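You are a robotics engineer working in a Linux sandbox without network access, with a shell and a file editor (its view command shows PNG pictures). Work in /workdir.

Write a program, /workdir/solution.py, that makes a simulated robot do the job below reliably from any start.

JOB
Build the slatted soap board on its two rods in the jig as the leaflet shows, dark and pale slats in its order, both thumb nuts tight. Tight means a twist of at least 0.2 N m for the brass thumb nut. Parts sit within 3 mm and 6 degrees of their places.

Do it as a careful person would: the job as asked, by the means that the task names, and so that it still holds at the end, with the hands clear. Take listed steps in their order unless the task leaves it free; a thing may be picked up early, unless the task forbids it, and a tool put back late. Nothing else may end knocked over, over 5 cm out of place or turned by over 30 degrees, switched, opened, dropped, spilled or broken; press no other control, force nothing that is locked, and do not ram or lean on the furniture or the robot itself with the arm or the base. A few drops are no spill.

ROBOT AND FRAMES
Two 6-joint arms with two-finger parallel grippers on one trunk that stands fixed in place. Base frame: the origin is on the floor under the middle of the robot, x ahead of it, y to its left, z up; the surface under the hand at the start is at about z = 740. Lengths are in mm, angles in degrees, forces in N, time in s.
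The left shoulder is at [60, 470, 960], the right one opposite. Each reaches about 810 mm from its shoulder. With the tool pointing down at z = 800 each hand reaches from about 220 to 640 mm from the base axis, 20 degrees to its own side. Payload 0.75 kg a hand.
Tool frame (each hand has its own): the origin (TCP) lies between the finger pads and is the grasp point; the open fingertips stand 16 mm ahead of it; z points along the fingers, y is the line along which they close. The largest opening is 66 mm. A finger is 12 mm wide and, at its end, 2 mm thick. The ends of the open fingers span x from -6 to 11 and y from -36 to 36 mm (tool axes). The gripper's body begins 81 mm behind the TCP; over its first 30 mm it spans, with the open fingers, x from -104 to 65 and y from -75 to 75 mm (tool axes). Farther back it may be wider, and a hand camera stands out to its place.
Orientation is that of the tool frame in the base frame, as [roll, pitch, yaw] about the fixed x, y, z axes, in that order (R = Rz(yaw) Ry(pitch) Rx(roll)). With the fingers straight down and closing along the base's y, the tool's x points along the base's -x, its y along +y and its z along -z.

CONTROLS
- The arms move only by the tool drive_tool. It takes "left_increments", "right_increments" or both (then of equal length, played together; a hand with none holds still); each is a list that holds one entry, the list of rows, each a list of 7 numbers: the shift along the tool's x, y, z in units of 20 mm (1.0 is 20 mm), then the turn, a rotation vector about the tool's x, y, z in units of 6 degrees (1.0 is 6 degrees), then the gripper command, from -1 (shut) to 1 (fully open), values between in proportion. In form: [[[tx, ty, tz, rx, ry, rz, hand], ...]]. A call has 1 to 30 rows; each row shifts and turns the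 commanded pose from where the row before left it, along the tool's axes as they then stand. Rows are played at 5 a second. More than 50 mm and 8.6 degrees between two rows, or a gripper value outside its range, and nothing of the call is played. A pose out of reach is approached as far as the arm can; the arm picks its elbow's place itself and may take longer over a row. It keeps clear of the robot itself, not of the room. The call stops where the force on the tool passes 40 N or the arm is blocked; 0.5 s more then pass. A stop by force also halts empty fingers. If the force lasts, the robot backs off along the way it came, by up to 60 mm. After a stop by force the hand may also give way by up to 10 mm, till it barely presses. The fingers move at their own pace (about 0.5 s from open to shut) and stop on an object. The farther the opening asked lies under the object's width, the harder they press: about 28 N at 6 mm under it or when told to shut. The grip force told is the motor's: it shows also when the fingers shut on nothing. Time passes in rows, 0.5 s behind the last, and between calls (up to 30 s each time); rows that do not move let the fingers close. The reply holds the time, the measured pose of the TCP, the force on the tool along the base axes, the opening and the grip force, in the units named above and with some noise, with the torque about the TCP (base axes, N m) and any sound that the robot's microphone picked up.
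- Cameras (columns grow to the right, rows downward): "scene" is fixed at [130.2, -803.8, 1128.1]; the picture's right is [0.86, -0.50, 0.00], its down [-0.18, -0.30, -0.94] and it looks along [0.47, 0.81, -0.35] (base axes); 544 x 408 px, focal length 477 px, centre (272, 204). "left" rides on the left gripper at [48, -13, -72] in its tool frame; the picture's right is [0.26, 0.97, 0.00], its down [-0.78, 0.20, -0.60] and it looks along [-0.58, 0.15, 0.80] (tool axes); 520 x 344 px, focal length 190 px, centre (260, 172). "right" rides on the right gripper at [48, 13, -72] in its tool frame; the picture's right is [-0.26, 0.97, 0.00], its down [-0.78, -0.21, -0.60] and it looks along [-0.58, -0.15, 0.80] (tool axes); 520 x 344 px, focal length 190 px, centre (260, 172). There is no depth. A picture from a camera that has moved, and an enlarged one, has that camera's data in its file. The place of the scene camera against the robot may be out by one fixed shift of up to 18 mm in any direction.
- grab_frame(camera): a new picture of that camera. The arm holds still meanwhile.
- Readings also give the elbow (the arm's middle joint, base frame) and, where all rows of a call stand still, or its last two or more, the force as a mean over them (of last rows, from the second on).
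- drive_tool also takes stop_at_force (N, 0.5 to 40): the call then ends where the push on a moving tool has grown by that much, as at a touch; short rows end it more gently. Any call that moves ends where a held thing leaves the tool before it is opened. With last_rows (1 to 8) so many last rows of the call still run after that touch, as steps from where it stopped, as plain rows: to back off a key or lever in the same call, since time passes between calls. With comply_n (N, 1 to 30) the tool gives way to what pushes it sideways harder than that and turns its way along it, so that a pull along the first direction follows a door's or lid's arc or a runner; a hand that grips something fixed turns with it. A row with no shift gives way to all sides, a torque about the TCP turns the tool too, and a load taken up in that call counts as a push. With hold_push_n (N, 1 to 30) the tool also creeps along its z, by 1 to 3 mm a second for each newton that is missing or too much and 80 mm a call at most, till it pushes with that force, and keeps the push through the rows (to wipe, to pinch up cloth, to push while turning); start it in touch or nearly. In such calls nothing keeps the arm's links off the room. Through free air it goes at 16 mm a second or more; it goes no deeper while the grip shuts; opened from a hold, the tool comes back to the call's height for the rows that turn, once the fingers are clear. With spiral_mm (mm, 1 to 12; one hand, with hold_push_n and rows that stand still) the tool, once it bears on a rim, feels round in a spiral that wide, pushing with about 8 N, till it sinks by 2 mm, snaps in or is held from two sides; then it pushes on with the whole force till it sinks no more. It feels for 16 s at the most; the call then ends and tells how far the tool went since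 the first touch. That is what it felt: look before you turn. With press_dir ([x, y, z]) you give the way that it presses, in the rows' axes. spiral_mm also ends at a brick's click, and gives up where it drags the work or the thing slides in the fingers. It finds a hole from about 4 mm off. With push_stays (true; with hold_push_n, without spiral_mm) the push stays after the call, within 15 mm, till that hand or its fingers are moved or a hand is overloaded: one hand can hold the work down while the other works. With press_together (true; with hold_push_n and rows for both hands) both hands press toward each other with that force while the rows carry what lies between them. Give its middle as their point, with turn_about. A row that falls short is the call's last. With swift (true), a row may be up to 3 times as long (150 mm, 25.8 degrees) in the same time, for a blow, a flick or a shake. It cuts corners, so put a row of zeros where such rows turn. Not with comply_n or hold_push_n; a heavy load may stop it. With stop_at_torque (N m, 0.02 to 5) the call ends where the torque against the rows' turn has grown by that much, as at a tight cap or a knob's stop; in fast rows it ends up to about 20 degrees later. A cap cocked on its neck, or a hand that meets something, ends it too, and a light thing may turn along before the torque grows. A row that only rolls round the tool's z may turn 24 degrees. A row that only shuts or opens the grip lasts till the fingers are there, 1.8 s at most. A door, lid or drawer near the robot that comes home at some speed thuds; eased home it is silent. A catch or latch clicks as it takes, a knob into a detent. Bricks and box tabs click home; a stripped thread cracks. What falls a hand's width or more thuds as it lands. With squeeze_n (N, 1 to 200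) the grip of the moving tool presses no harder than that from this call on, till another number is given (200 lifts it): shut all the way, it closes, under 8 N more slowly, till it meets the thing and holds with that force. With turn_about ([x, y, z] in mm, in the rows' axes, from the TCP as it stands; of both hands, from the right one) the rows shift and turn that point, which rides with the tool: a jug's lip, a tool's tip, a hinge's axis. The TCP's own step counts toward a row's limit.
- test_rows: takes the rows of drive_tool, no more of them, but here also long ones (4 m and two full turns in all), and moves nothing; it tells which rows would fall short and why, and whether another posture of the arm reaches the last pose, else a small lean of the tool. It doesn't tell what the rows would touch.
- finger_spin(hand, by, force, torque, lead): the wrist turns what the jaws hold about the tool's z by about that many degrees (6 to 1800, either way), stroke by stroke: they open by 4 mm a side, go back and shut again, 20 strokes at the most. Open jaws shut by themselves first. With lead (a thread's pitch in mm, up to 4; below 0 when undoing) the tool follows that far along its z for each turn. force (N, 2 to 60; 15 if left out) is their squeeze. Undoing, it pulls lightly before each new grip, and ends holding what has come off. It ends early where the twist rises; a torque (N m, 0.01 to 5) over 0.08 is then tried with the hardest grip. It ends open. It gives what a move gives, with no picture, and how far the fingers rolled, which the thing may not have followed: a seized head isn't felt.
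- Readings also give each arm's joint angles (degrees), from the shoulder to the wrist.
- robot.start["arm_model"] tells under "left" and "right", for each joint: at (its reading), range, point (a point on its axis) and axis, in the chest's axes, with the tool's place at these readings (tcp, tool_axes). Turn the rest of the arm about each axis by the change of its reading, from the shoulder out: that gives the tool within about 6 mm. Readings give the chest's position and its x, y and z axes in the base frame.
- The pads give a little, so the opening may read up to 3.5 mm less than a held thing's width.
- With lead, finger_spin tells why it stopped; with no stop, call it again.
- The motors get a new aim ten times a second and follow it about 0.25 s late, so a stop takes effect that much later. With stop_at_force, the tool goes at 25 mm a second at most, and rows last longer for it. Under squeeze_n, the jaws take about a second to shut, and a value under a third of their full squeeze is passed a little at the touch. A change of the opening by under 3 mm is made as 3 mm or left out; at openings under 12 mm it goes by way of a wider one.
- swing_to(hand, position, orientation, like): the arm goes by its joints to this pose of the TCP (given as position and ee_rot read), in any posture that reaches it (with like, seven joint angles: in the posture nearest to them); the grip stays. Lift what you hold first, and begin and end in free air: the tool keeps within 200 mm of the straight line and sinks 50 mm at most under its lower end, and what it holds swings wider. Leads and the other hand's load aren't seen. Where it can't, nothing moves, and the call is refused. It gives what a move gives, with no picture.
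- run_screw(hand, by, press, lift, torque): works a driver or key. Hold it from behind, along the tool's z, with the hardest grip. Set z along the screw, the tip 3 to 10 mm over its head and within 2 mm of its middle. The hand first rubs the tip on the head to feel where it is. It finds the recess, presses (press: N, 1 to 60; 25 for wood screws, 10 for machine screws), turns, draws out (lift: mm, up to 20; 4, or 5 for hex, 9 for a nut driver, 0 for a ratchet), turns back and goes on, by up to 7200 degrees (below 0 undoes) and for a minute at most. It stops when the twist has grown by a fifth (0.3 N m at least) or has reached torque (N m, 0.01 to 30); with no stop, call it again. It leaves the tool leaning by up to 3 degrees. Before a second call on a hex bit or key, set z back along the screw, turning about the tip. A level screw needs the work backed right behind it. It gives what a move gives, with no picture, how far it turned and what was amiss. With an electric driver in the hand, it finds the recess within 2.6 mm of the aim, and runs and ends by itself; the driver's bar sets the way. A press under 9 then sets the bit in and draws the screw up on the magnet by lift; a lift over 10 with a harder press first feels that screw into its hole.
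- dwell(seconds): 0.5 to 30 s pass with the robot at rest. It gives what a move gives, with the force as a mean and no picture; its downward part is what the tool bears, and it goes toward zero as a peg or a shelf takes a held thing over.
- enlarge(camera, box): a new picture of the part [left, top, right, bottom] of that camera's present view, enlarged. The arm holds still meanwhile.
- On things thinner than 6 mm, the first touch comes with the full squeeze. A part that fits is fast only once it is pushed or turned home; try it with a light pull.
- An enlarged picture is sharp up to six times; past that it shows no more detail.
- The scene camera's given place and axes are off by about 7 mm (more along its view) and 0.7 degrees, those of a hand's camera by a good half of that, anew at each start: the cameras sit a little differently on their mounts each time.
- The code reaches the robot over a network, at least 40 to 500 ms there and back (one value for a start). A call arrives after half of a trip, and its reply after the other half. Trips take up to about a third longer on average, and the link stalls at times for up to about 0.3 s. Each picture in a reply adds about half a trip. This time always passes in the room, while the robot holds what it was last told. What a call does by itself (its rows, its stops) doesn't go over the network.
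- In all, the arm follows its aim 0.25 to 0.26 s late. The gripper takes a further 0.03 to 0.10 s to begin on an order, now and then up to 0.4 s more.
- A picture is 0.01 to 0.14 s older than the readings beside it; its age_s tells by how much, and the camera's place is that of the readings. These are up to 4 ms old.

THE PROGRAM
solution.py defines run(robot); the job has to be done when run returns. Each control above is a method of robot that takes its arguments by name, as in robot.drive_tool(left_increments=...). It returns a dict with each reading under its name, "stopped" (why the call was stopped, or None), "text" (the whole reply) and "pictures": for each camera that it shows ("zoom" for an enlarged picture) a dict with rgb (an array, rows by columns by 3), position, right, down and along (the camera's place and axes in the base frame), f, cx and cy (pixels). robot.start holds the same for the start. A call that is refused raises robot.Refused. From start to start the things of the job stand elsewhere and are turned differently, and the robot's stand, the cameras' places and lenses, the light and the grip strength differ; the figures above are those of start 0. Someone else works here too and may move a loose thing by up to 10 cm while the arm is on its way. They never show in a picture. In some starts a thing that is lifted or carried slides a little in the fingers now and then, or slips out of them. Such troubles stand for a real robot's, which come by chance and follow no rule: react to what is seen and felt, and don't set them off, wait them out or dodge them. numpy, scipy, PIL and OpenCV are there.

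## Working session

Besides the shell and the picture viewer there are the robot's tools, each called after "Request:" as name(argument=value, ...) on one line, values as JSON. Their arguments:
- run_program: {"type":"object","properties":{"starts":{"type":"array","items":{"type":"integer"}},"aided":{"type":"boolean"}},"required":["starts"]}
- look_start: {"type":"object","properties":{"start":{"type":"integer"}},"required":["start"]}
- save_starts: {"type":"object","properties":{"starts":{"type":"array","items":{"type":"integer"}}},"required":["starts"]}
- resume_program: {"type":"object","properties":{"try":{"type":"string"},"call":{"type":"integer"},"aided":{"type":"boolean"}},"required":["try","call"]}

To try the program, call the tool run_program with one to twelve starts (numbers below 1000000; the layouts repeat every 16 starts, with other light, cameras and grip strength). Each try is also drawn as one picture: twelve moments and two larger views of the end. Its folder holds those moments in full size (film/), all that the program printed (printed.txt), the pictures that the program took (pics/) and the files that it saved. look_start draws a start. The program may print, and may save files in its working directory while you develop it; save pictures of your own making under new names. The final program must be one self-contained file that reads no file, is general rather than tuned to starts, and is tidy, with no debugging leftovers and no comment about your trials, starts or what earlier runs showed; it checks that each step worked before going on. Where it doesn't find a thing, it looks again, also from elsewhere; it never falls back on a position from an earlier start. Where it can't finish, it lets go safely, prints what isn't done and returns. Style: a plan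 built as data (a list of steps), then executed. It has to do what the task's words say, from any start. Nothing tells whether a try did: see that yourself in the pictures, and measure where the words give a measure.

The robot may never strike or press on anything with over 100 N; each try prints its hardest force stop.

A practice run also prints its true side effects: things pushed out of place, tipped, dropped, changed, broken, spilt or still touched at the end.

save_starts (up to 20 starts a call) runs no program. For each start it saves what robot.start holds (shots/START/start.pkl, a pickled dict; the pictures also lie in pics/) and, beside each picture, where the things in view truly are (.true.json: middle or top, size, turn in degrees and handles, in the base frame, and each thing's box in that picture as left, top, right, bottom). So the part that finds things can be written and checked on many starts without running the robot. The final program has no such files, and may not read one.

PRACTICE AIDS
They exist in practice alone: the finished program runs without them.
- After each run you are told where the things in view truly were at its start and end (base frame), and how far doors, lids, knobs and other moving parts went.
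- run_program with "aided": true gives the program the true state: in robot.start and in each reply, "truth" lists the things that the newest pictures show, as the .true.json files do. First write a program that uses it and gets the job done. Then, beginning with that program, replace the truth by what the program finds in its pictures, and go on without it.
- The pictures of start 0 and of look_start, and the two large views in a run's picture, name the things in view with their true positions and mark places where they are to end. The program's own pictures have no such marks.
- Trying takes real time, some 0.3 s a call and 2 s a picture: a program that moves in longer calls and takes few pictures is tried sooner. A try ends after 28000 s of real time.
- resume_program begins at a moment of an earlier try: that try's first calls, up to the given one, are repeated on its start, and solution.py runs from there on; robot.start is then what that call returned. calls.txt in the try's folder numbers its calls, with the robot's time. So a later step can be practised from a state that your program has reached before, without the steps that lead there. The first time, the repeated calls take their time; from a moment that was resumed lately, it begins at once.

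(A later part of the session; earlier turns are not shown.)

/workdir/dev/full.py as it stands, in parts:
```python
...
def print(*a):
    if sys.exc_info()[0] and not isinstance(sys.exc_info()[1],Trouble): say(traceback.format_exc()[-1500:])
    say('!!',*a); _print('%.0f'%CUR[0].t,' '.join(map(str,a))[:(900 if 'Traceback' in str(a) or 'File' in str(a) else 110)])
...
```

Request:
run_program(starts=[2011,2007,2013,2015])

```text
start 2011: the program ran to its end; ended at 1511 s after 915 calls; force stops 0; side effects: none; picture: runs/027_start2011/film.png
truly, at the start (base frame, mm): slat spacer middle [433.0, 21.0, 753.0], turned -102.0 degrees; slat spacer middle [589.0, -323.0, 753.0], turned -56.0 degrees; pale ash slat middle [448.0, 293.0, 757.0], turned 0.0 degrees; slat spacer middle [520.0, -357.0, 753.0], turned -91.0 degrees; slat spacer middle [520.0, -71.0, 753.0], turned -41.0 degrees; dark teak slat middle [448.0, 185.0, 757.0], turned 0.0 degrees; slat spacer middle [355.0, -294.0, 753.0], turned 84.0 degrees; slat spacer middle [291.0, -220.0, 753.0], turned -86.0 degrees; dark teak slat middle [417.0, 428.0, 756.0], turned 10.0 degrees; slat spacer middle [431.0, -113.0, 753.0], turned -27.0 degrees; slat spacer middle [276.0, -27.0, 749.0], turned -87.0 degrees; pale ash slat middle [448.0, 347.0, 757.0], turned 0.0 degrees; slat spacer middle [303.0, -265.0, 753.0], turned 8.0 degrees; slat spacer middle [465.0, -168.0, 753.0], turned -176.0 degrees; dark teak slat middle [448.0, 239.0, 757.0], turned 0.0 degrees; steel hanging handle middle [347.0, 12.0, 763.0], turned 103.0 degrees
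truly, at the end (base frame, mm): pale ash slat middle [477.0, 1.0, 785.0], turned -90.0 degrees; dark teak slat middle [478.0, 1.0, 813.0], turned -90.0 degrees; dark teak slat middle [478.0, 1.0, 896.0], turned 90.0 degrees; pale ash slat middle [478.0, 1.0, 869.0], turned 90.0 degrees; slat spacer middle [478.0, -94.0, 855.0], turned 175.0 degrees; dark teak slat middle [478.0, 1.0, 841.0], turned -90.0 degrees; steel hanging handle middle [479.0, 1.0, 921.0], turned 90.0 degrees; brass thumb nut middle [478.0, -95.0, 916.0], turned -11.0 degrees; brass thumb nut middle [478.0, 95.0, 916.0], turned 114.0 degrees; blue guest towel middle [648.0, -602.0, 762.0], its own corners [[724.0, -700.0, 743.0], [629.0, -637.0, 743.0], [511.0, -635.0, 771.0], [709.0, -454.0, 747.0]], 31% lying open; slat jig board middle [448.0, 30.0, 751.0], turned -90.0 degrees; teak rod rail middle [478.0, 0.0, 831.0], turned -90.0 degrees
264 put a spacer on the left rod at 799 mm: the spacer is not between the fingers
453 put a dark slat on both rods at 841 mm: the slat is not where it was
682 put a spacer on the left rod at 883 mm: the spacer is not where it was
726 put a spacer on the left rod at 883 mm: the spacer is not between the fingers
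759 put a spacer on the left rod at 883 mm: the spacer is not where it was
1189 A thumb nut has taken a twist of about 0.34 N m.
1460 A thumb nut has taken a twist of about 0.44 N m.
1508 A thumb nut has taken a twist of about 0.35 N m.
1511 The soap board is built and both thumb nuts are tight.

start 2007: the program ran to its end; ended at 878 s after 536 calls; force stops 0; side effects: none; picture: runs/027_start2007/film.png
truly, at the start (base frame, mm): slat spacer middle [645.0, -176.0, 753.0], turned 173.0 degrees; slat spacer middle [617.0, -385.0, 753.0], turned 56.0 degrees; pale ash slat middle [498.0, 193.0, 757.0], turned 0.0 degrees; slat spacer middle [664.0, -454.0, 750.0], turned 29.0 degrees; slat spacer middle [432.0, -247.0, 753.0], turned 89.0 degrees; dark teak slat middle [498.0, 85.0, 757.0], turned 0.0 degrees; slat spacer middle [665.0, -253.0, 749.0], turned -2.0 degrees; slat spacer middle [574.0, -404.0, 753.0], turned -94.0 degrees; dark teak slat middle [500.0, 314.0, 757.0], turned 167.0 degrees; slat spacer middle [618.0, -102.0, 753.0], turned 117.0 degrees; slat spacer middle [525.0, -347.0, 753.0], turned -34.0 degrees; pale ash slat middle [498.0, 247.0, 757.0], turned 0.0 degrees; slat spacer middle [326.0, -187.0, 749.0], turned 102.0 degrees; slat spacer middle [434.0, -323.0, 753.0], turned -118.0 degrees; dark teak slat middle [498.0, 139.0, 757.0], turned 0.0 degrees; steel hanging handle middle [439.0, -96.0, 763.0], turned -120.0 degrees
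truly, at the end (base frame, mm): slat spacer middle [528.0, -195.0, 883.0], turned -138.0 degrees; pale ash slat middle [528.0, -100.0, 785.0], turned -90.0 degrees; slat spacer middle [741.0, -422.0, 745.0], turned 16.0 degrees; dark teak slat middle [527.0, -100.0, 813.0], turned -90.0 degrees; dark teak slat middle [500.0, 314.0, 757.0], turned 167.0 degrees; pale ash slat middle [528.0, -99.0, 869.0], turned -90.0 degrees; dark teak slat middle [528.0, -99.0, 841.0], turned -90.0 degrees; steel hanging handle middle [439.0, -96.0, 763.0], turned -120.0 degrees; brass thumb nut middle [668.0, -403.0, 749.0], turned 16.0 degrees; blue guest towel middle [699.0, -702.0, 762.0], its own corners [[775.0, -799.0, 743.0], [679.0, -736.0, 743.0], [566.0, -739.0, 774.0], [756.0, -554.0, 747.0]], 30% lying open; lavender guest soap middle [767.0, 280.0, 759.0], turned -86.0 degrees; bamboo drain grid middle [800.0, 378.0, 759.0], turned -2.0 degrees; slat jig board middle [498.0, -70.0, 751.0], turned -90.0 degrees
498 put a spacer on the left rod at 855 mm: the spacer lies otherwise
597 put a spacer on the right rod at 883 mm: the spacer is not where it was
678 put a spacer on the left rod at 883 mm: no spacer is to be had
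700 put a spacer on the left rod at 883 mm: no spacer is to be had
725 put a spacer on the left rod at 883 mm: no spacer is to be had
750 put a spacer on the left rod at 883 mm: no spacer is to be had
782 put a spacer on the left rod at 883 mm: the spacer is not where it was
804 put a spacer on the left rod at 883 mm: no spacer is to be had
840 put a spacer on the left rod at 883 mm: the spacer is not where it was
872 put a spacer on the left rod at 883 mm: no spacer is to be had
878 Not done: put a spacer on the left rod at 883 mm; put a dark slat on both rods at 897 mm; put a handle on both

start 2013: the program ran to its end; ended at 1857 s after 1059 calls; force stops 0; side effects: none; picture: runs/027_start2013/film.png
truly, at the start (base frame, mm): slat spacer middle [432.0, -139.0, 753.0], turned -100.0 degrees; slat spacer middle [613.0, -182.0, 750.0], turned -157.0 degrees; pale ash slat middle [512.0, 228.0, 757.0], turned -179.0 degrees; slat spacer middle [502.0, -324.0, 753.0], turned 17.0 degrees; slat spacer middle [410.0, -28.0, 753.0], turned -174.0 degrees; dark teak slat middle [448.0, 135.0, 757.0], turned 0.0 degrees; slat spacer middle [598.0, -416.0, 749.0], turned -38.0 degrees; slat spacer middle [604.0, -253.0, 753.0], turned 101.0 degrees; dark teak slat middle [401.0, 374.0, 756.0], turned -167.0 degrees; slat spacer middle [419.0, -203.0, 753.0], turned 66.0 degrees; slat spacer middle [613.0, -78.0, 750.0], turned -116.0 degrees; pale ash slat middle [448.0, 297.0, 757.0], turned 0.0 degrees; slat spacer middle [462.0, -361.0, 753.0], turned -3.0 degrees; slat spacer middle [469.0, -224.0, 753.0], turned 16.0 degrees; dark teak slat middle [448.0, 189.0, 757.0], turned 0.0 degrees; steel hanging handle middle [358.0, -50.0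, 763.0], turned -90.0 degrees
truly, at the end (base frame, mm): pale ash slat middle [478.0, -50.0, 869.0], turned 90.0 degrees; dark teak slat middle [478.0, -50.0, 813.0], turned -90.0 degrees; dark teak slat middle [478.0, -50.0, 896.0], turned -90.0 degrees; pale ash slat middle [477.0, -50.0, 785.0], turned 90.0 degrees; dark teak slat middle [477.0, -50.0, 841.0], turned -90.0 degrees; steel hanging handle middle [478.0, -50.0, 921.0], turned -90.0 degrees; brass thumb nut middle [477.0, -145.0, 916.0], turned -170.0 degrees; brass thumb nut middle [478.0, 45.0, 916.0], turned -177.0 degrees; lavender guest soap middle [717.0, 330.0, 759.0], turned -86.0 degrees; blue guest towel middle [649.0, -652.0, 762.0], its own corners [[725.0, -749.0, 743.0], [629.0, -686.0, 743.0], [516.0, -689.0, 774.0], [706.0, -504.0, 747.0]], 30% lying open; bamboo drain grid middle [750.0, 428.0, 759.0], turned -2.0 degrees; slat jig board middle [448.0, -20.0, 751.0], turned -90.0 degrees; lavender guest soap middle [783.0, 330.0, 759.0], turned -93.0 degrees
83 put a spacer on the left rod at 771 mm: the spacer is not where it was
244 put a spacer on the right rod at 799 mm: the spacer is not between the fingers
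539 put a spacer on the left rod at 855 mm: the spacer is not where it was
696 put a spacer on the right rod at 883 mm: the spacer lies otherwise
701 put a spacer on the right rod at 883 mm: the spacer lies otherwise
718 put a spacer on the right rod at 883 mm: the spacer is not between the fingers
759 put a spacer on the right rod at 883 mm: the spacer lies otherwise
822 put a spacer on the left rod at 883 mm: the spacer is not between the fingers
862 put a spacer on the left rod at 883 mm: the spacer is not between the fingers
901 put a spacer on the left rod at 883 mm: the spacer is not between the fingers
942 put a spacer on the left rod at 883 mm: the spacer is not where it was
987 put a spacer on the left rod at 883 mm: the spacer is not between the fingers
1028 put a spacer on the left rod at 883 mm: the spacer is not between the fingers
1068 put a spacer on the left rod at 883 mm: the spacer is not where it was
1140 put a dark slat on both rods at 897 mm: the slat lies otherwise
1143 put a dark slat on both rods at 897 mm: the slat lies otherwise
1510 A thumb nut has taken a twist of about 0.28 N m.
1795 A thumb nut has taken a twist of about 0.76 N m.
1845 A thumb nut has taken a twist of about 0.36 N m.
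1857 The soap board is built and both thumb nuts are tight.

start 2015: the program ran to its end; ended at 1352 s after 826 calls; force stops 0; side effects: none; picture: runs/027_start2015/film.png
truly, at the start (base frame, mm): slat spacer middle [449.0, -206.0, 753.0], turned 179.0 degrees; slat spacer middle [366.0, -366.0, 753.0], turned -156.0 degrees; pale ash slat middle [448.0, 243.0, 757.0], turned 0.0 degrees; slat spacer middle [592.0, -433.0, 745.0], turned 138.0 degrees; slat spacer middle [418.0, -133.0, 753.0], turned 158.0 degrees; dark teak slat middle [448.0, 135.0, 757.0], turned 0.0 degrees; slat spacer middle [579.0, -364.0, 753.0], turned -10.0 degrees; slat spacer middle [619.0, -144.0, 749.0], turned -87.0 degrees; dark teak slat middle [544.0, 346.0, 757.0], turned 2.0 degrees; slat spacer middle [539.0, -225.0, 753.0], turned 109.0 degrees; slat spacer middle [293.0, -340.0, 753.0], turned 72.0 degrees; pale ash slat middle [448.0, 297.0, 757.0], turned 0.0 degrees; slat spacer middle [469.0, -326.0, 753.0], turned 1.0 degrees; slat spacer middle [587.0, -79.0, 753.0], turned 76.0 degrees; dark teak slat middle [448.0, 189.0, 757.0], turned 0.0 degrees; steel hanging handle middle [358.0, -50.0, 763.0], turned -90.0 degrees
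truly, at the end (base frame, mm): pale ash slat middle [479.0, -51.0, 785.0], turned -90.0 degrees; dark teak slat middle [478.0, -51.0, 813.0], turned -91.0 degrees; dark teak slat middle [478.0, -50.0, 896.0], turned -90.0 degrees; pale ash slat middle [478.0, -50.0, 869.0], turned -91.0 degrees; dark teak slat middle [478.0, -51.0, 841.0], turned -91.0 degrees; steel hanging handle middle [477.0, -50.0, 921.0], turned -90.0 degrees; brass thumb nut middle [478.0, -145.0, 916.0], turned -10.0 degrees; brass thumb nut middle [479.0, 45.0, 916.0], turned 52.0 degrees; lavender guest soap middle [717.0, 330.0, 759.0], turned -86.0 degrees; blue guest towel middle [648.0, -652.0, 762.0], its own corners [[724.0, -750.0, 743.0], [629.0, -687.0, 743.0], [516.0, -689.0, 774.0], [706.0, -505.0, 747.0]], 30% lying open; bamboo drain grid middle [750.0, 428.0, 759.0], turned -2.0 degrees; slat jig board middle [448.0, -20.0, 751.0], turned -90.0 degrees; lavender guest soap middle [783.0, 330.0, 759.0], turned -93.0 degrees; teak rod rail middle [478.0, -50.0, 831.0], turned -90.0 degrees
490 put a spacer on the right rod at 883 mm: the spacer lies otherwise
500 put a spacer on the right rod at 883 mm: the spacer lies otherwise
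508 put a spacer on the right rod at 883 mm: the spacer lies otherwise
577 put a spacer on the left rod at 883 mm: the spacer did not stay where it was laid
968 A thumb nut has taken a twist of about 0.35 N m.
1294 A thumb nut has taken a twist of about 0.31 N m.
1349 A thumb nut has taken a twist of about 0.38 N m.
1352 The soap board is built and both thumb nuts are tight.
```

```bash
cd /workdir/dev; python3 - <<'E'
import re
def show(run,lo,hi):
    print('=====',run)
    for l in open(f'/workdir/runs/{run}/log.txt'):
        if l.startswith('CK') or 'swing' in l or 'pin ' in l: continue
        t=int(l.split()[0])
        if lo<=t<=hi:
            if 'survey' in l: l=l[:l.index('[(')]+' '.join(x for x in re.findall(r"\('(?:sp|nu)'[^)]*\)",l))+'\n'
            print(l.rstrip()[:400])
show('027_start2007',30,135); show('027_start2007',480,880)
E
```

```text
===== 027_start2007
38 #21 survey [5, 1, 2, 10] ('nu', 138, -303, 751) ('nu', 43, 54, 754) ('sp', -3, -247, 753) ('sp', 136, -354, 750) ('sp', -94, -223, 753) ('sp', -96, -147, 753) ('sp', 89, -285, 754) ('sp', 90, -3, 754) ('sp', 117, -77, 754) ('sp', 137, -154, 750) ('sp', -202, -88, 750) ('sp', 46, -305, 754)
38 #21 STEP 1 move aside what the stack would shut in
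38 #21 take nut right [ 43.  54. 754.] tilt 34 cost 7.0
62 #27   close fit nut 0.87 [ 43.2  54.5 755.1] lean 0
65 #28   settle 1 [-0.2 -1.3  2. ]
66 #29   held 24.4 [-0.2  0.6  1.1]
66 #29   shift to [-135.  105.  757.]
84 #36   grip nut 0.87 [-0.5 -0.2 -2.5] [-0.4 -0.1  0. ] holes [[-136.1, 10.8, -137.9]]
90 #41   close fit nut 0.97 [-132.5  102.1  755.1] lean 1
90 #41 take spacer right [ 90.  -3. 754.] tilt 38 cost 0.2
96 #44   close fit spacer 0.90 [ 90.3  -3.5 753.2] lean 1
102 #47   settle 3 [-0.3 -0.1  0. ]
103 #48   held 18.6 [ 0.4 -0.4 -1. ]
103 #48   shift to [-135.   55.  755.]
107 #51   grip spacer 0.94 [ 1.4  0.3 -0.3] [ 0.9 -9.3  0. ] holes [[-134.8, -37.6, -136.4]]
112 #56   close fit spacer 0.91 [-136.6   55.2  753.9] lean 0
112 #56 STEP 2 put a spacer on the right rod at 771 mm
112 #56 take spacer right [ -96. -147.  753.] tilt 38 cost 0.3
123 #61   close fit spacer 0.90 [ -96.2 -146.6  753.4] lean 1
129 #64   settle 3 [ 0.9  0.2 -0.4]
131 #65   held 17.7 [-0.4  0.7  0.1]
===== 027_start2007
481 #296   rests spacer True 0.89 [[0.1, -0.2, 0.8]]
481 #296 STEP 12 put a spacer on the left rod at 855 mm
481 #296 take spacer right [-202.  -88.  750.] tilt 38 cost 0.3
498 #304   close fit spacer 0.86 [-203.2  -86.8  749.2] lean 90
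498 #304 !! put a spacer on the left rod at 855 mm: the spacer lies otherwise
498 #304 take spacer right [-203.  -87.  749.] tilt 42 cost 0.4
501 #307   close fit spacer 0.84 [-203.3  -86.9  749.3] lean 90
506 #309   settle 2 [ 0.5 -0.7 -0.1]
507 #310   held 17.7 [-0.1 -0.1  0.1]
513 #313   grip spacer 0.91 [ 1.4  0.4 -1.9] [  0.8 -12.1   0. ] holes [[-20.1, -3.9, 8.8]]
519 #316   settle 3 [ 0.4 -1.  -1.5]
521 #318   grip spacer 0.97 [-1.1 -0.3  2.4] [-0.3 11.5  0. ] holes [[-2.1, -0.3, -3.8]]
527 #323   rests spacer True 0.85 [[-0.2, 0.3, 0.6]]
527 #323 STEP 13 put a pale slat on both rods at 869 mm
527 #323 take slat left [-30. 347. 757.] tilt 40 cost 0.4
538 #329   close fit slat 1.00 [-29.6 346.1 758.3] lean 0
544 #332   settle 3 [-0.   0.9  0.2]
545 #333   held 23.2 [ 0.5 -0.7  0.9]
556 #341   grip slat 0.99 [ 2.3 -0.8  1. ] [ 0.  -0.2 -0.4] holes [[-22.3, 13.5, 8.5], [-24.1, 13.5, 7.5]]
560 #342   settle 1 [ 0.5  0.4 -0.8]
561 #345   grip slat 1.00 [-0.   0.  -0.1] [-0.1  0.   0. ] holes [[-0.9, 0.7, -8.9], [-0.3, 1.0, 2.5]]
564 #346   settle 1 [ 0.1 -0.5  1.6]
566 #349   grip slat 0.97 [-0.1  0.4  3.2] [-0.2 -1.6  0.2] holes [[0.5, 1.3, -5.2], [2.0, 1.3, -0.9]]
573 #353   settle 3 [-0.8  0.1  0.6]
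575 #356   grip slat 0.92 [-0.   0.1  0.6] [-0.2 -0.3  0. ] holes [[-0.2, 1.1, -9.6], [-0.0, 1.2, -10.9]]
582 #359   led [ 0.4 -0.3  1.7] planned 2 open 23.2 [array([  0.4, 110. ,  -3.2]), array([  -1.8, -114.7,   12.9])]
585 #365   rests slat True 0.99 [[-0.6, 0.9, 0.9], [0.2, 0.9, -0.5]]
585 #365 STEP 14 put a spacer on the right rod at 883 mm
585 #365 take spacer right [ 136. -354.  750.] tilt 46 cost 1.3
597 #370   close fit spacer 0.13 [ 134.2 -352.4  750.1] lean 103
597 #370 !! put a spacer on the right rod at 883 mm: the spacer is not where it was
623 #386 survey [1, 1, 2, 1] ('nu', 135, -303, 753) ('nu', -133, 102, 755) ('sp', 117, -76, 754)
623 #386 take spacer right [117. -76. 754.] tilt -22 cost 3.2
636 #391   close fit spacer 0.91 [117.2 -76.6 753.4] lean 1
639 #392   settle 1 [-0.2 -0.2 -0.8]
641 #393   held 18.0 [ 0.1 -0.3 -0.1]
641 #393   shift to [-135.   55.  755.]
645 #396   grip spacer 0.90 [0.5 0.  1.3] [ 0.7 -0.9  0. ] holes [[-133.7, -40.0, -133.4]]
651 #401   close fit spacer 0.94 [-135.5   55.8  753.1] lean 0
651 #401 take spacer right [-136.   56.  753.] tilt 38 cost 0.2
657 #404   close fit spacer 0.90 [-135.7   56.2  753.4] lean 0
661 #405   settle 1 [-0.8 -0.6 -0.8]
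662 #406   held 18.0 [-0.1  0.5  0.3]
665 #409   grip spacer 0.87 [-0.3 -0.1  0.8] [-0.3  0.6  0. ] holes [[-21.2, -0.3, 11.7]]
671 #412   settle 3 [-1.   1.9 -0.5]
673 #414   grip spacer 0.90 [ 0.6  0.1 -0.9] [-0.2 -4.9 -0. ] holes [[0.9, -0.7, -9.8]]
678 #419   rests spacer True 0.93 [[-0.3, -0.0, 0.5]]
678 #419 STEP 15 put a spacer on the left rod at 883 mm
678 #419 !! put a spacer on the left rod at 883 mm: no spacer is to be had
700 #434 survey [1, 1, 2, 0] ('nu', 139, -303, 750) ('nu', -133, 102, 755)
700 #434 !! put a spacer on the left rod at 883 mm: no spacer is to be had
725 #449 survey [1, 1, 2, 0] ('nu', 138, -303, 751) ('nu', -133, 102, 755)
725 #449 !! put a spacer on the left rod at 883 mm: no spacer is to be had
750 #464 survey [1, 1, 2, 0] ('nu', 136, -302, 753) ('nu', -133, 102, 755)
750 #464 !! put a spacer on the left rod at 883 mm: no spacer is to be had
774 #479 survey [1, 1, 2, 1] ('nu', 139, -303, 750) ('nu', -133, 102, 755) ('sp', -214, -373, 745)
774 #479 take spacer right [-214. -373.  745.] tilt 38 cost 0.2
782 #482   close fit spacer 0.06 [-217.7 -369.7  745. ] lean 0
782 #482 !! put a spacer on the left rod at 883 mm: the spacer is not where it was
804 #496 survey [1, 1, 2, 0] ('nu', 138, -303, 750) ('nu', -133, 102, 755)
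804 #496 !! put a spacer on the left rod at 883 mm: no spacer is to be had
828 #511 survey [1, 1, 2, 1] ('nu', 136, -302, 753) ('nu', -133, 102, 755) ('sp', -196, -317, 750)
828 #511 take spacer right [-196. -317.  750.] tilt 38 cost 3.7
840 #516   close fit spacer 0.07 [-193.4 -319.   750.2] lean 89
840 #516 !! put a spacer on the left rod at 883 mm: the spacer is not where it was
872 #535 survey [1, 1, 2, 0] ('nu', 139, -303, 750) ('nu', -133, 102, 755)
872 #535 !! put a spacer on the left rod at 883 mm: no spacer is to be had
878 #536 !! Not done: put a spacer on the left rod at 883 mm; put a dark slat on both rods at 897 mm; put a handle on both rods at 906 mm; put a thumb nut on the right rod; turn the thumb nut on the right rod tight; put a thumb nut on the left rod; turn the thumb nut on the left rod tight; make sure that the first thumb nut has stayed tight
```

```bash
cd /workdir/dev; python3 - <<'E'
import re
def show(run,lo,hi):
    print('=====',run)
    for l in open(f'/workdir/runs/{run}/log.txt'):
        if l.startswith('CK') or 'swing' in l or 'pin ' in l: continue
        t=int(l.split()[0])
        if lo<=t<=hi:
            if 'survey' in l: l=l[:l.index('[(')]+' '.join(x for x in re.findall(r"\('(?:sp|nu)'[^)]*\)",l))+'\n'
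            print(l.rstrip()[:400])
show('027_start2013',30,120);show('027_start2013',228,280); show('027_start2013',520,575); show('027_start2013',670,1160)
E
```

```text
===== 027_start2013
38 #21 survey [5, 1, 2, 10] ('nu', -167, -267, 754) ('nu', -179, -19, 754) ('sp', -68, 22, 753) ('sp', -9, -174, 753) ('sp', -46, -89, 753) ('sp', 126, -203, 753) ('sp', 24, -274, 754) ('sp', -59, -153, 753) ('sp', 119, -367, 750) ('sp', -16, -311, 753) ('sp', 136, -29, 749) ('sp', 135, -132, 750)
38 #21 STEP 1 move aside what the stack would shut in
38 #21 STEP 2 put a spacer on the right rod at 771 mm
38 #21 take spacer right [  -9. -174.  753.] tilt 38 cost 0.3
54 #26   close fit spacer 0.88 [  -9.1 -174.4  753.4] lean 1
60 #29   settle 3 [0.2 0.5 1.1]
60 #30   held 18.4 [-0.4 -0.3  0.5]
69 #35   grip spacer 0.90 [-0.8  0.2  1.3] [ 0.1  0.2 -0. ] holes [[-24.8, 3.9, 9.8]]
72 #36   settle 1 [-0.2 -0.5 -1.4]
73 #38   grip spacer 0.97 [-0.1 -0.   0.3] [0.2 0.3 0. ] holes [[0.6, -0.1, -8.9]]
80 #43   rests spacer True 0.93 [[0.5, 0.5, 0.2]]
80 #43 STEP 3 put a spacer on the left rod at 771 mm
80 #43 take spacer right [-46. -89. 753.] tilt 38 cost 0.3
83 #46   close fit spacer 0.00 [-46.  -89.1 753. ] lean 0
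83 #46 !! put a spacer on the left rod at 771 mm: the spacer is not where it was
107 #61 survey [5, 1, 2, 8] ('nu', -167, -267, 754) ('nu', -179, -19, 754) ('sp', -68, 22, 753) ('sp', 126, -203, 753) ('sp', -59, -153, 753) ('sp', 24, -275, 753) ('sp', -85, -125, 753) ('sp', 120, -367, 750) ('sp', 135, -133, 750) ('sp', 136, -29, 750)
107 #61 take spacer right [ -59. -153.  753.] tilt 38 cost 0.3
===== 027_start2013
236 #136   close fit spacer 0.82 [-67.9  22.  753.2] lean 0
242 #139   settle 3 [11.   0.6 13.5]
244 #140 !! put a spacer on the right rod at 799 mm: the spacer is not between the fingers
270 #157 survey [4, 1, 2, 9] ('nu', -167, -268, 754) ('nu', -179, -19, 754) ('sp', -68, 22, 753) ('sp', 126, -203, 753) ('sp', 24, -274, 753) ('sp', -16, -311, 753) ('sp', -85, -125, 753) ('sp', 120, -367, 750) ('sp', 135, -132, 750) ('sp', 136, -29, 750) ('sp', -211, -368, 750)
270 #157 take spacer right [ -85. -125.  753.] tilt 38 cost 0.3
279 #160   close fit spacer 0.86 [ -84.8 -125.5  753.6] lean 0
===== 027_start2013
522 #317   rests spacer True 0.89 [[-0.1, 0.3, 0.4]]
522 #317 STEP 12 put a spacer on the left rod at 855 mm
522 #317 take spacer right [-211. -368.  750.] tilt 38 cost 1.8
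539 #325   close fit spacer 0.23 [-218.1 -373.4  751.5] lean 32
539 #325 !! put a spacer on the left rod at 855 mm: the spacer is not where it was
560 #339 survey [2, 1, 2, 3] ('nu', -167, -267, 754) ('nu', -179, -19, 754) ('sp', -68, 22, 753) ('sp', 136, -29, 750) ('sp', 136, -133, 750)
560 #339 take spacer right [ 136. -133.  750.] tilt -74 cost 4.6
575 #344   close fit spacer 0.82 [ 135.9 -132.7  750. ] lean 40
===== 027_start2013
670 #403   led [-0.6 -0.9  2. ] planned 2 open 23.0 [array([  0.5, 108.2,  -2.3]), array([  -0.1, -113.1,   13.5])]
674 #409   rests slat True 0.99 [[0.8, 1.3, 0.2], [-0.4, 1.3, 1.0]]
674 #409 STEP 14 put a spacer on the right rod at 883 mm
674 #409 take spacer right [136. -29. 750.] tilt -74 cost 10.1
696 #417   close fit spacer 0.85 [136.4 -28.7 749.9] lean 37
696 #417 !! put a spacer on the right rod at 883 mm: the spacer lies otherwise
696 #417 take spacer right [136. -29. 750.] tilt -70 cost 9.2
701 #420   close fit spacer 0.63 [135.9 -28.5 751.1] lean 33
701 #420 !! put a spacer on the right rod at 883 mm: the spacer lies otherwise
701 #420 take spacer right [-68.  22. 753.] tilt 46 cost 0.5
710 #424   close fit spacer 0.85 [-67.9  21.9 753.2] lean 0
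717 #427   settle 3 [ 9.8  1.4 13.9]
718 #428 !! put a spacer on the right rod at 883 mm: the spacer is not between the fingers
744 #445 survey [1, 1, 2, 2] ('nu', -167, -267, 754) ('nu', -179, -20, 755) ('sp', -68, 22, 754) ('sp', 136, -29, 750)
744 #445 take spacer right [136. -29. 750.] tilt -74 cost 11.0
759 #450   close fit spacer 0.81 [136.4 -28.5 750. ] lean 37
759 #450 !! put a spacer on the right rod at 883 mm: the spacer lies otherwise
759 #450 take spacer right [136. -29. 750.] tilt -70 cost 9.1
763 #453   close fit spacer 0.86 [136.2 -28.5 750.1] lean 37
765 #454   settle 1 [-0.8  0.1 -1.8]
767 #455   held 18.6 [-0.2  0.   0.1]
767 #455   shift to [-85. 130. 757.]
774 #460   grip spacer 0.84 [0.2 0.1 0.4] [-0.  -0.6  0. ] holes [[-87.6, 33.5, -135.5]]
781 #465   close fit spacer 0.72 [-81.9 130.4 752.6] lean 0
781 #465 take spacer right [-82. 130. 753.] tilt 38 cost 0.2
789 #468   close fit spacer 0.94 [-86.6 129.8 753.6] lean 1
794 #470   settle 2 [0.3 0.2 1.6]
794 #471   held 18.9 [-4.7 -0.5  1. ]
798 #474   grip spacer 0.98 [-0.3  0.1  0.3] [ 0.3 -0.4 -0. ] holes [[-23.4, -3.7, 9.6]]
804 #477   settle 3 [ 0.4  0.5 -0.3]
805 #479   grip spacer 0.93 [ 0.4  0.  -0.4] [-0.1 -4.3 -0. ] holes [[-0.2, -0.1, -9.8]]
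811 #484   rests spacer True 0.83 [[-0.2, 0.1, -0.0]]
811 #484 STEP 15 put a spacer on the left rod at 883 mm
811 #484 take spacer right [-68.  22. 754.] tilt 46 cost 0.5
814 #487   close fit spacer 0.85 [-67.9  22.  753.1] lean 1
821 #490   settle 3 [ 8.8  2.2 14.7]
822 #491 !! put a spacer on the left rod at 883 mm: the spacer is not between the fingers
848 #508 survey [1, 1, 2, 1] ('nu', -167, -270, 755) ('nu', -179, -19, 754) ('sp', -68, 22, 753)
848 #508 take spacer right [-68.  22. 753.] tilt 46 cost 0.5
854 #511   close fit spacer 0.83 [-67.9  21.9 753.4] lean 0
861 #514   settle 3 [ 8.7  1.2 13. ]
862 #515 !! put a spacer on the left rod at 883 mm: the spacer is not between the fingers
888 #532 survey [1, 1, 2, 1] ('nu', -167, -267, 754) ('nu', -179, -19, 754) ('sp', -68, 22, 753)
888 #532 take spacer right [-68.  22. 753.] tilt 46 cost 0.5
894 #535   close fit spacer 0.88 [-67.8  22.  753.1] lean 1
900 #538   settle 3 [ 8.6  2.4 13.9]
901 #539 !! put a spacer on the left rod at 883 mm: the spacer is not between the fingers
927 #556 survey [1, 1, 2, 2] ('nu', -167, -267, 754) ('nu', -179, -19, 754) ('sp', -68, 22, 754) ('sp', -198, -315, 750)
927 #556 take spacer right [-198. -315.  750.] tilt -74 cost 4.7
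942 #561   close fit spacer 0.34 [-197.9 -315.   750.2] lean 102
942 #561 !! put a spacer on the left rod at 883 mm: the spacer is not where it was
972 #578 survey [1, 1, 1, 1] ('nu', -179, -19, 754) ('sp', -68, 22, 753)
972 #578 take spacer right [-68.  22. 753.] tilt 46 cost 0.5
979 #581   close fit spacer 0.82 [-68.   21.9 753.3] lean 1
986 #584   settle 3 [ 9.5  2.4 13.7]
987 #585 !! put a spacer on the left rod at 883 mm: the spacer is not between the fingers
1013 #602 survey [1, 1, 2, 1] ('nu', -167, -267, 754) ('nu', -179, -19, 754) ('sp', -68, 22, 753)
1013 #602 take spacer right [-68.  22. 753.] tilt 46 cost 0.5
1021 #605   close fit spacer 0.83 [-67.9  21.8 753.3] lean 0
1027 #608   settle 3 [ 8.4  1.3 13.6]
1028 #609 !! put a spacer on the left rod at 883 mm: the spacer is not between the fingers
1055 #626 survey [1, 1, 2, 2] ('nu', -167, -267, 754) ('nu', -179, -19, 754) ('sp', -68, 22, 753) ('sp', -200, -312, 750)
1055 #626 take spacer right [-200. -312.  750.] tilt 38 cost 0.5
1068 #631   close fit spacer 0.16 [-201.  -318.2  749.6] lean 21
1068 #631 !! put a spacer on the left rod at 883 mm: the spacer is not where it was
1098 #648 survey [1, 1, 2, 1] ('nu', -167, -270, 755) ('nu', -179, -19, 754) ('sp', -68, 22, 753)
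1098 #648 take spacer left [-68.  22. 753.] tilt 30 cost 0.5
1108 #652   close fit spacer 1.00 [-68.2  22.1 753.5] lean 0
1113 #654   settle 2 [0.9 0.3 0.2]
1114 #655   held 17.7 [-0.2  0.3  0.2]
1117 #658   grip spacer 0.81 [ 0.9 -0.1  2. ] [1.3 0.1 0. ] holes [[-22.9, -2.0, 8.3]]
1121 #660   settle 2 [ 0.1 -0.2  0.9]
1123 #662   grip spacer 0.73 [0.1 0.  0.3] [-0.1 -0.8 -0. ] holes [[-2.9, 0.8, -7.7]]
1129 #667   rests spacer True 0.87 [[0.4, 0.5, 0.7]]
1129 #667 STEP 16 put a dark slat on both rods at 897 mm
1129 #667 take slat left [-77. 425. 757.] tilt 16 cost 1.2
1140 #672   close fit slat 0.89 [-78.1 428.5 750.3] lean 0
1140 #672 !! put a dark slat on both rods at 897 mm: the slat lies otherwise
1140 #672 take slat left [-78. 428. 750.] tilt 16 cost 0.9
1143 #675   close fit slat 0.96 [-77.7 426.6 754.1] lean 10
1143 #675 !! put a dark slat on both rods at 897 mm: the slat lies otherwise
1143 #675 take slat left [-78. 427. 754.] tilt 24 cost 3.1
1147 #678   close fit slat 0.88 [-79.  426.8 760.1] lean 10
1152 #680   settle 2 [ 0.5  0.2 -0.2]
1153 #681   held 23.0 [-1.3  0.2  5.9]
```

```bash
cd /workdir; ls; wc -l src/*; ls dev
```

```text
dev
pics
runs
shots
solution.py
src
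start0
   223 src/10_base.py
   248 src/20_vision.py
   178 src/30_calibration.py
   337 src/40_parts.py
   299 src/50_arm.py
   243 src/60_cell.py
   281 src/70_plans.py
   402 src/80_skills.py
   157 src/90_job.py
  2368 total
D5.pkl
S.py
band.py
base0.py
calls.py
cmdlog.py
col.py
cs.py
drift.py
dry.py
e1.py
e2.py
e3.py
e4.py
e5.py
e6.py
ed.py
ef.py
ef2.py
f2.py
f3.py
f4.py
fake.py
feas.py
fing.py
fit5.pkl
full.py
g.py
inj.py
kf.py
kin0.py
lib0.py
logrobot.py
m.png
m1.png
m2.png
mk.py
nutx.py
ov.py
p1.py
p2.py
p3.py
p4.py
p5.py
p6.py
p7.py
pics.py
q1.py
q2.py
q3.py
rd.py
res.py
rf.py
short.py
st.py
sv.py
sz.py
t1.py
t2.py
t3.py
t4.py
t5.py
t6.py
t7.py
t8.py
t9.py
t_cj.py
t_close.py
t_hit.py
t_ln.py
t_park.py
t_pu.py
t_time.py
tcal.py
tdet.py
top.py
tq.py
u.py
v.py
vf.py
```

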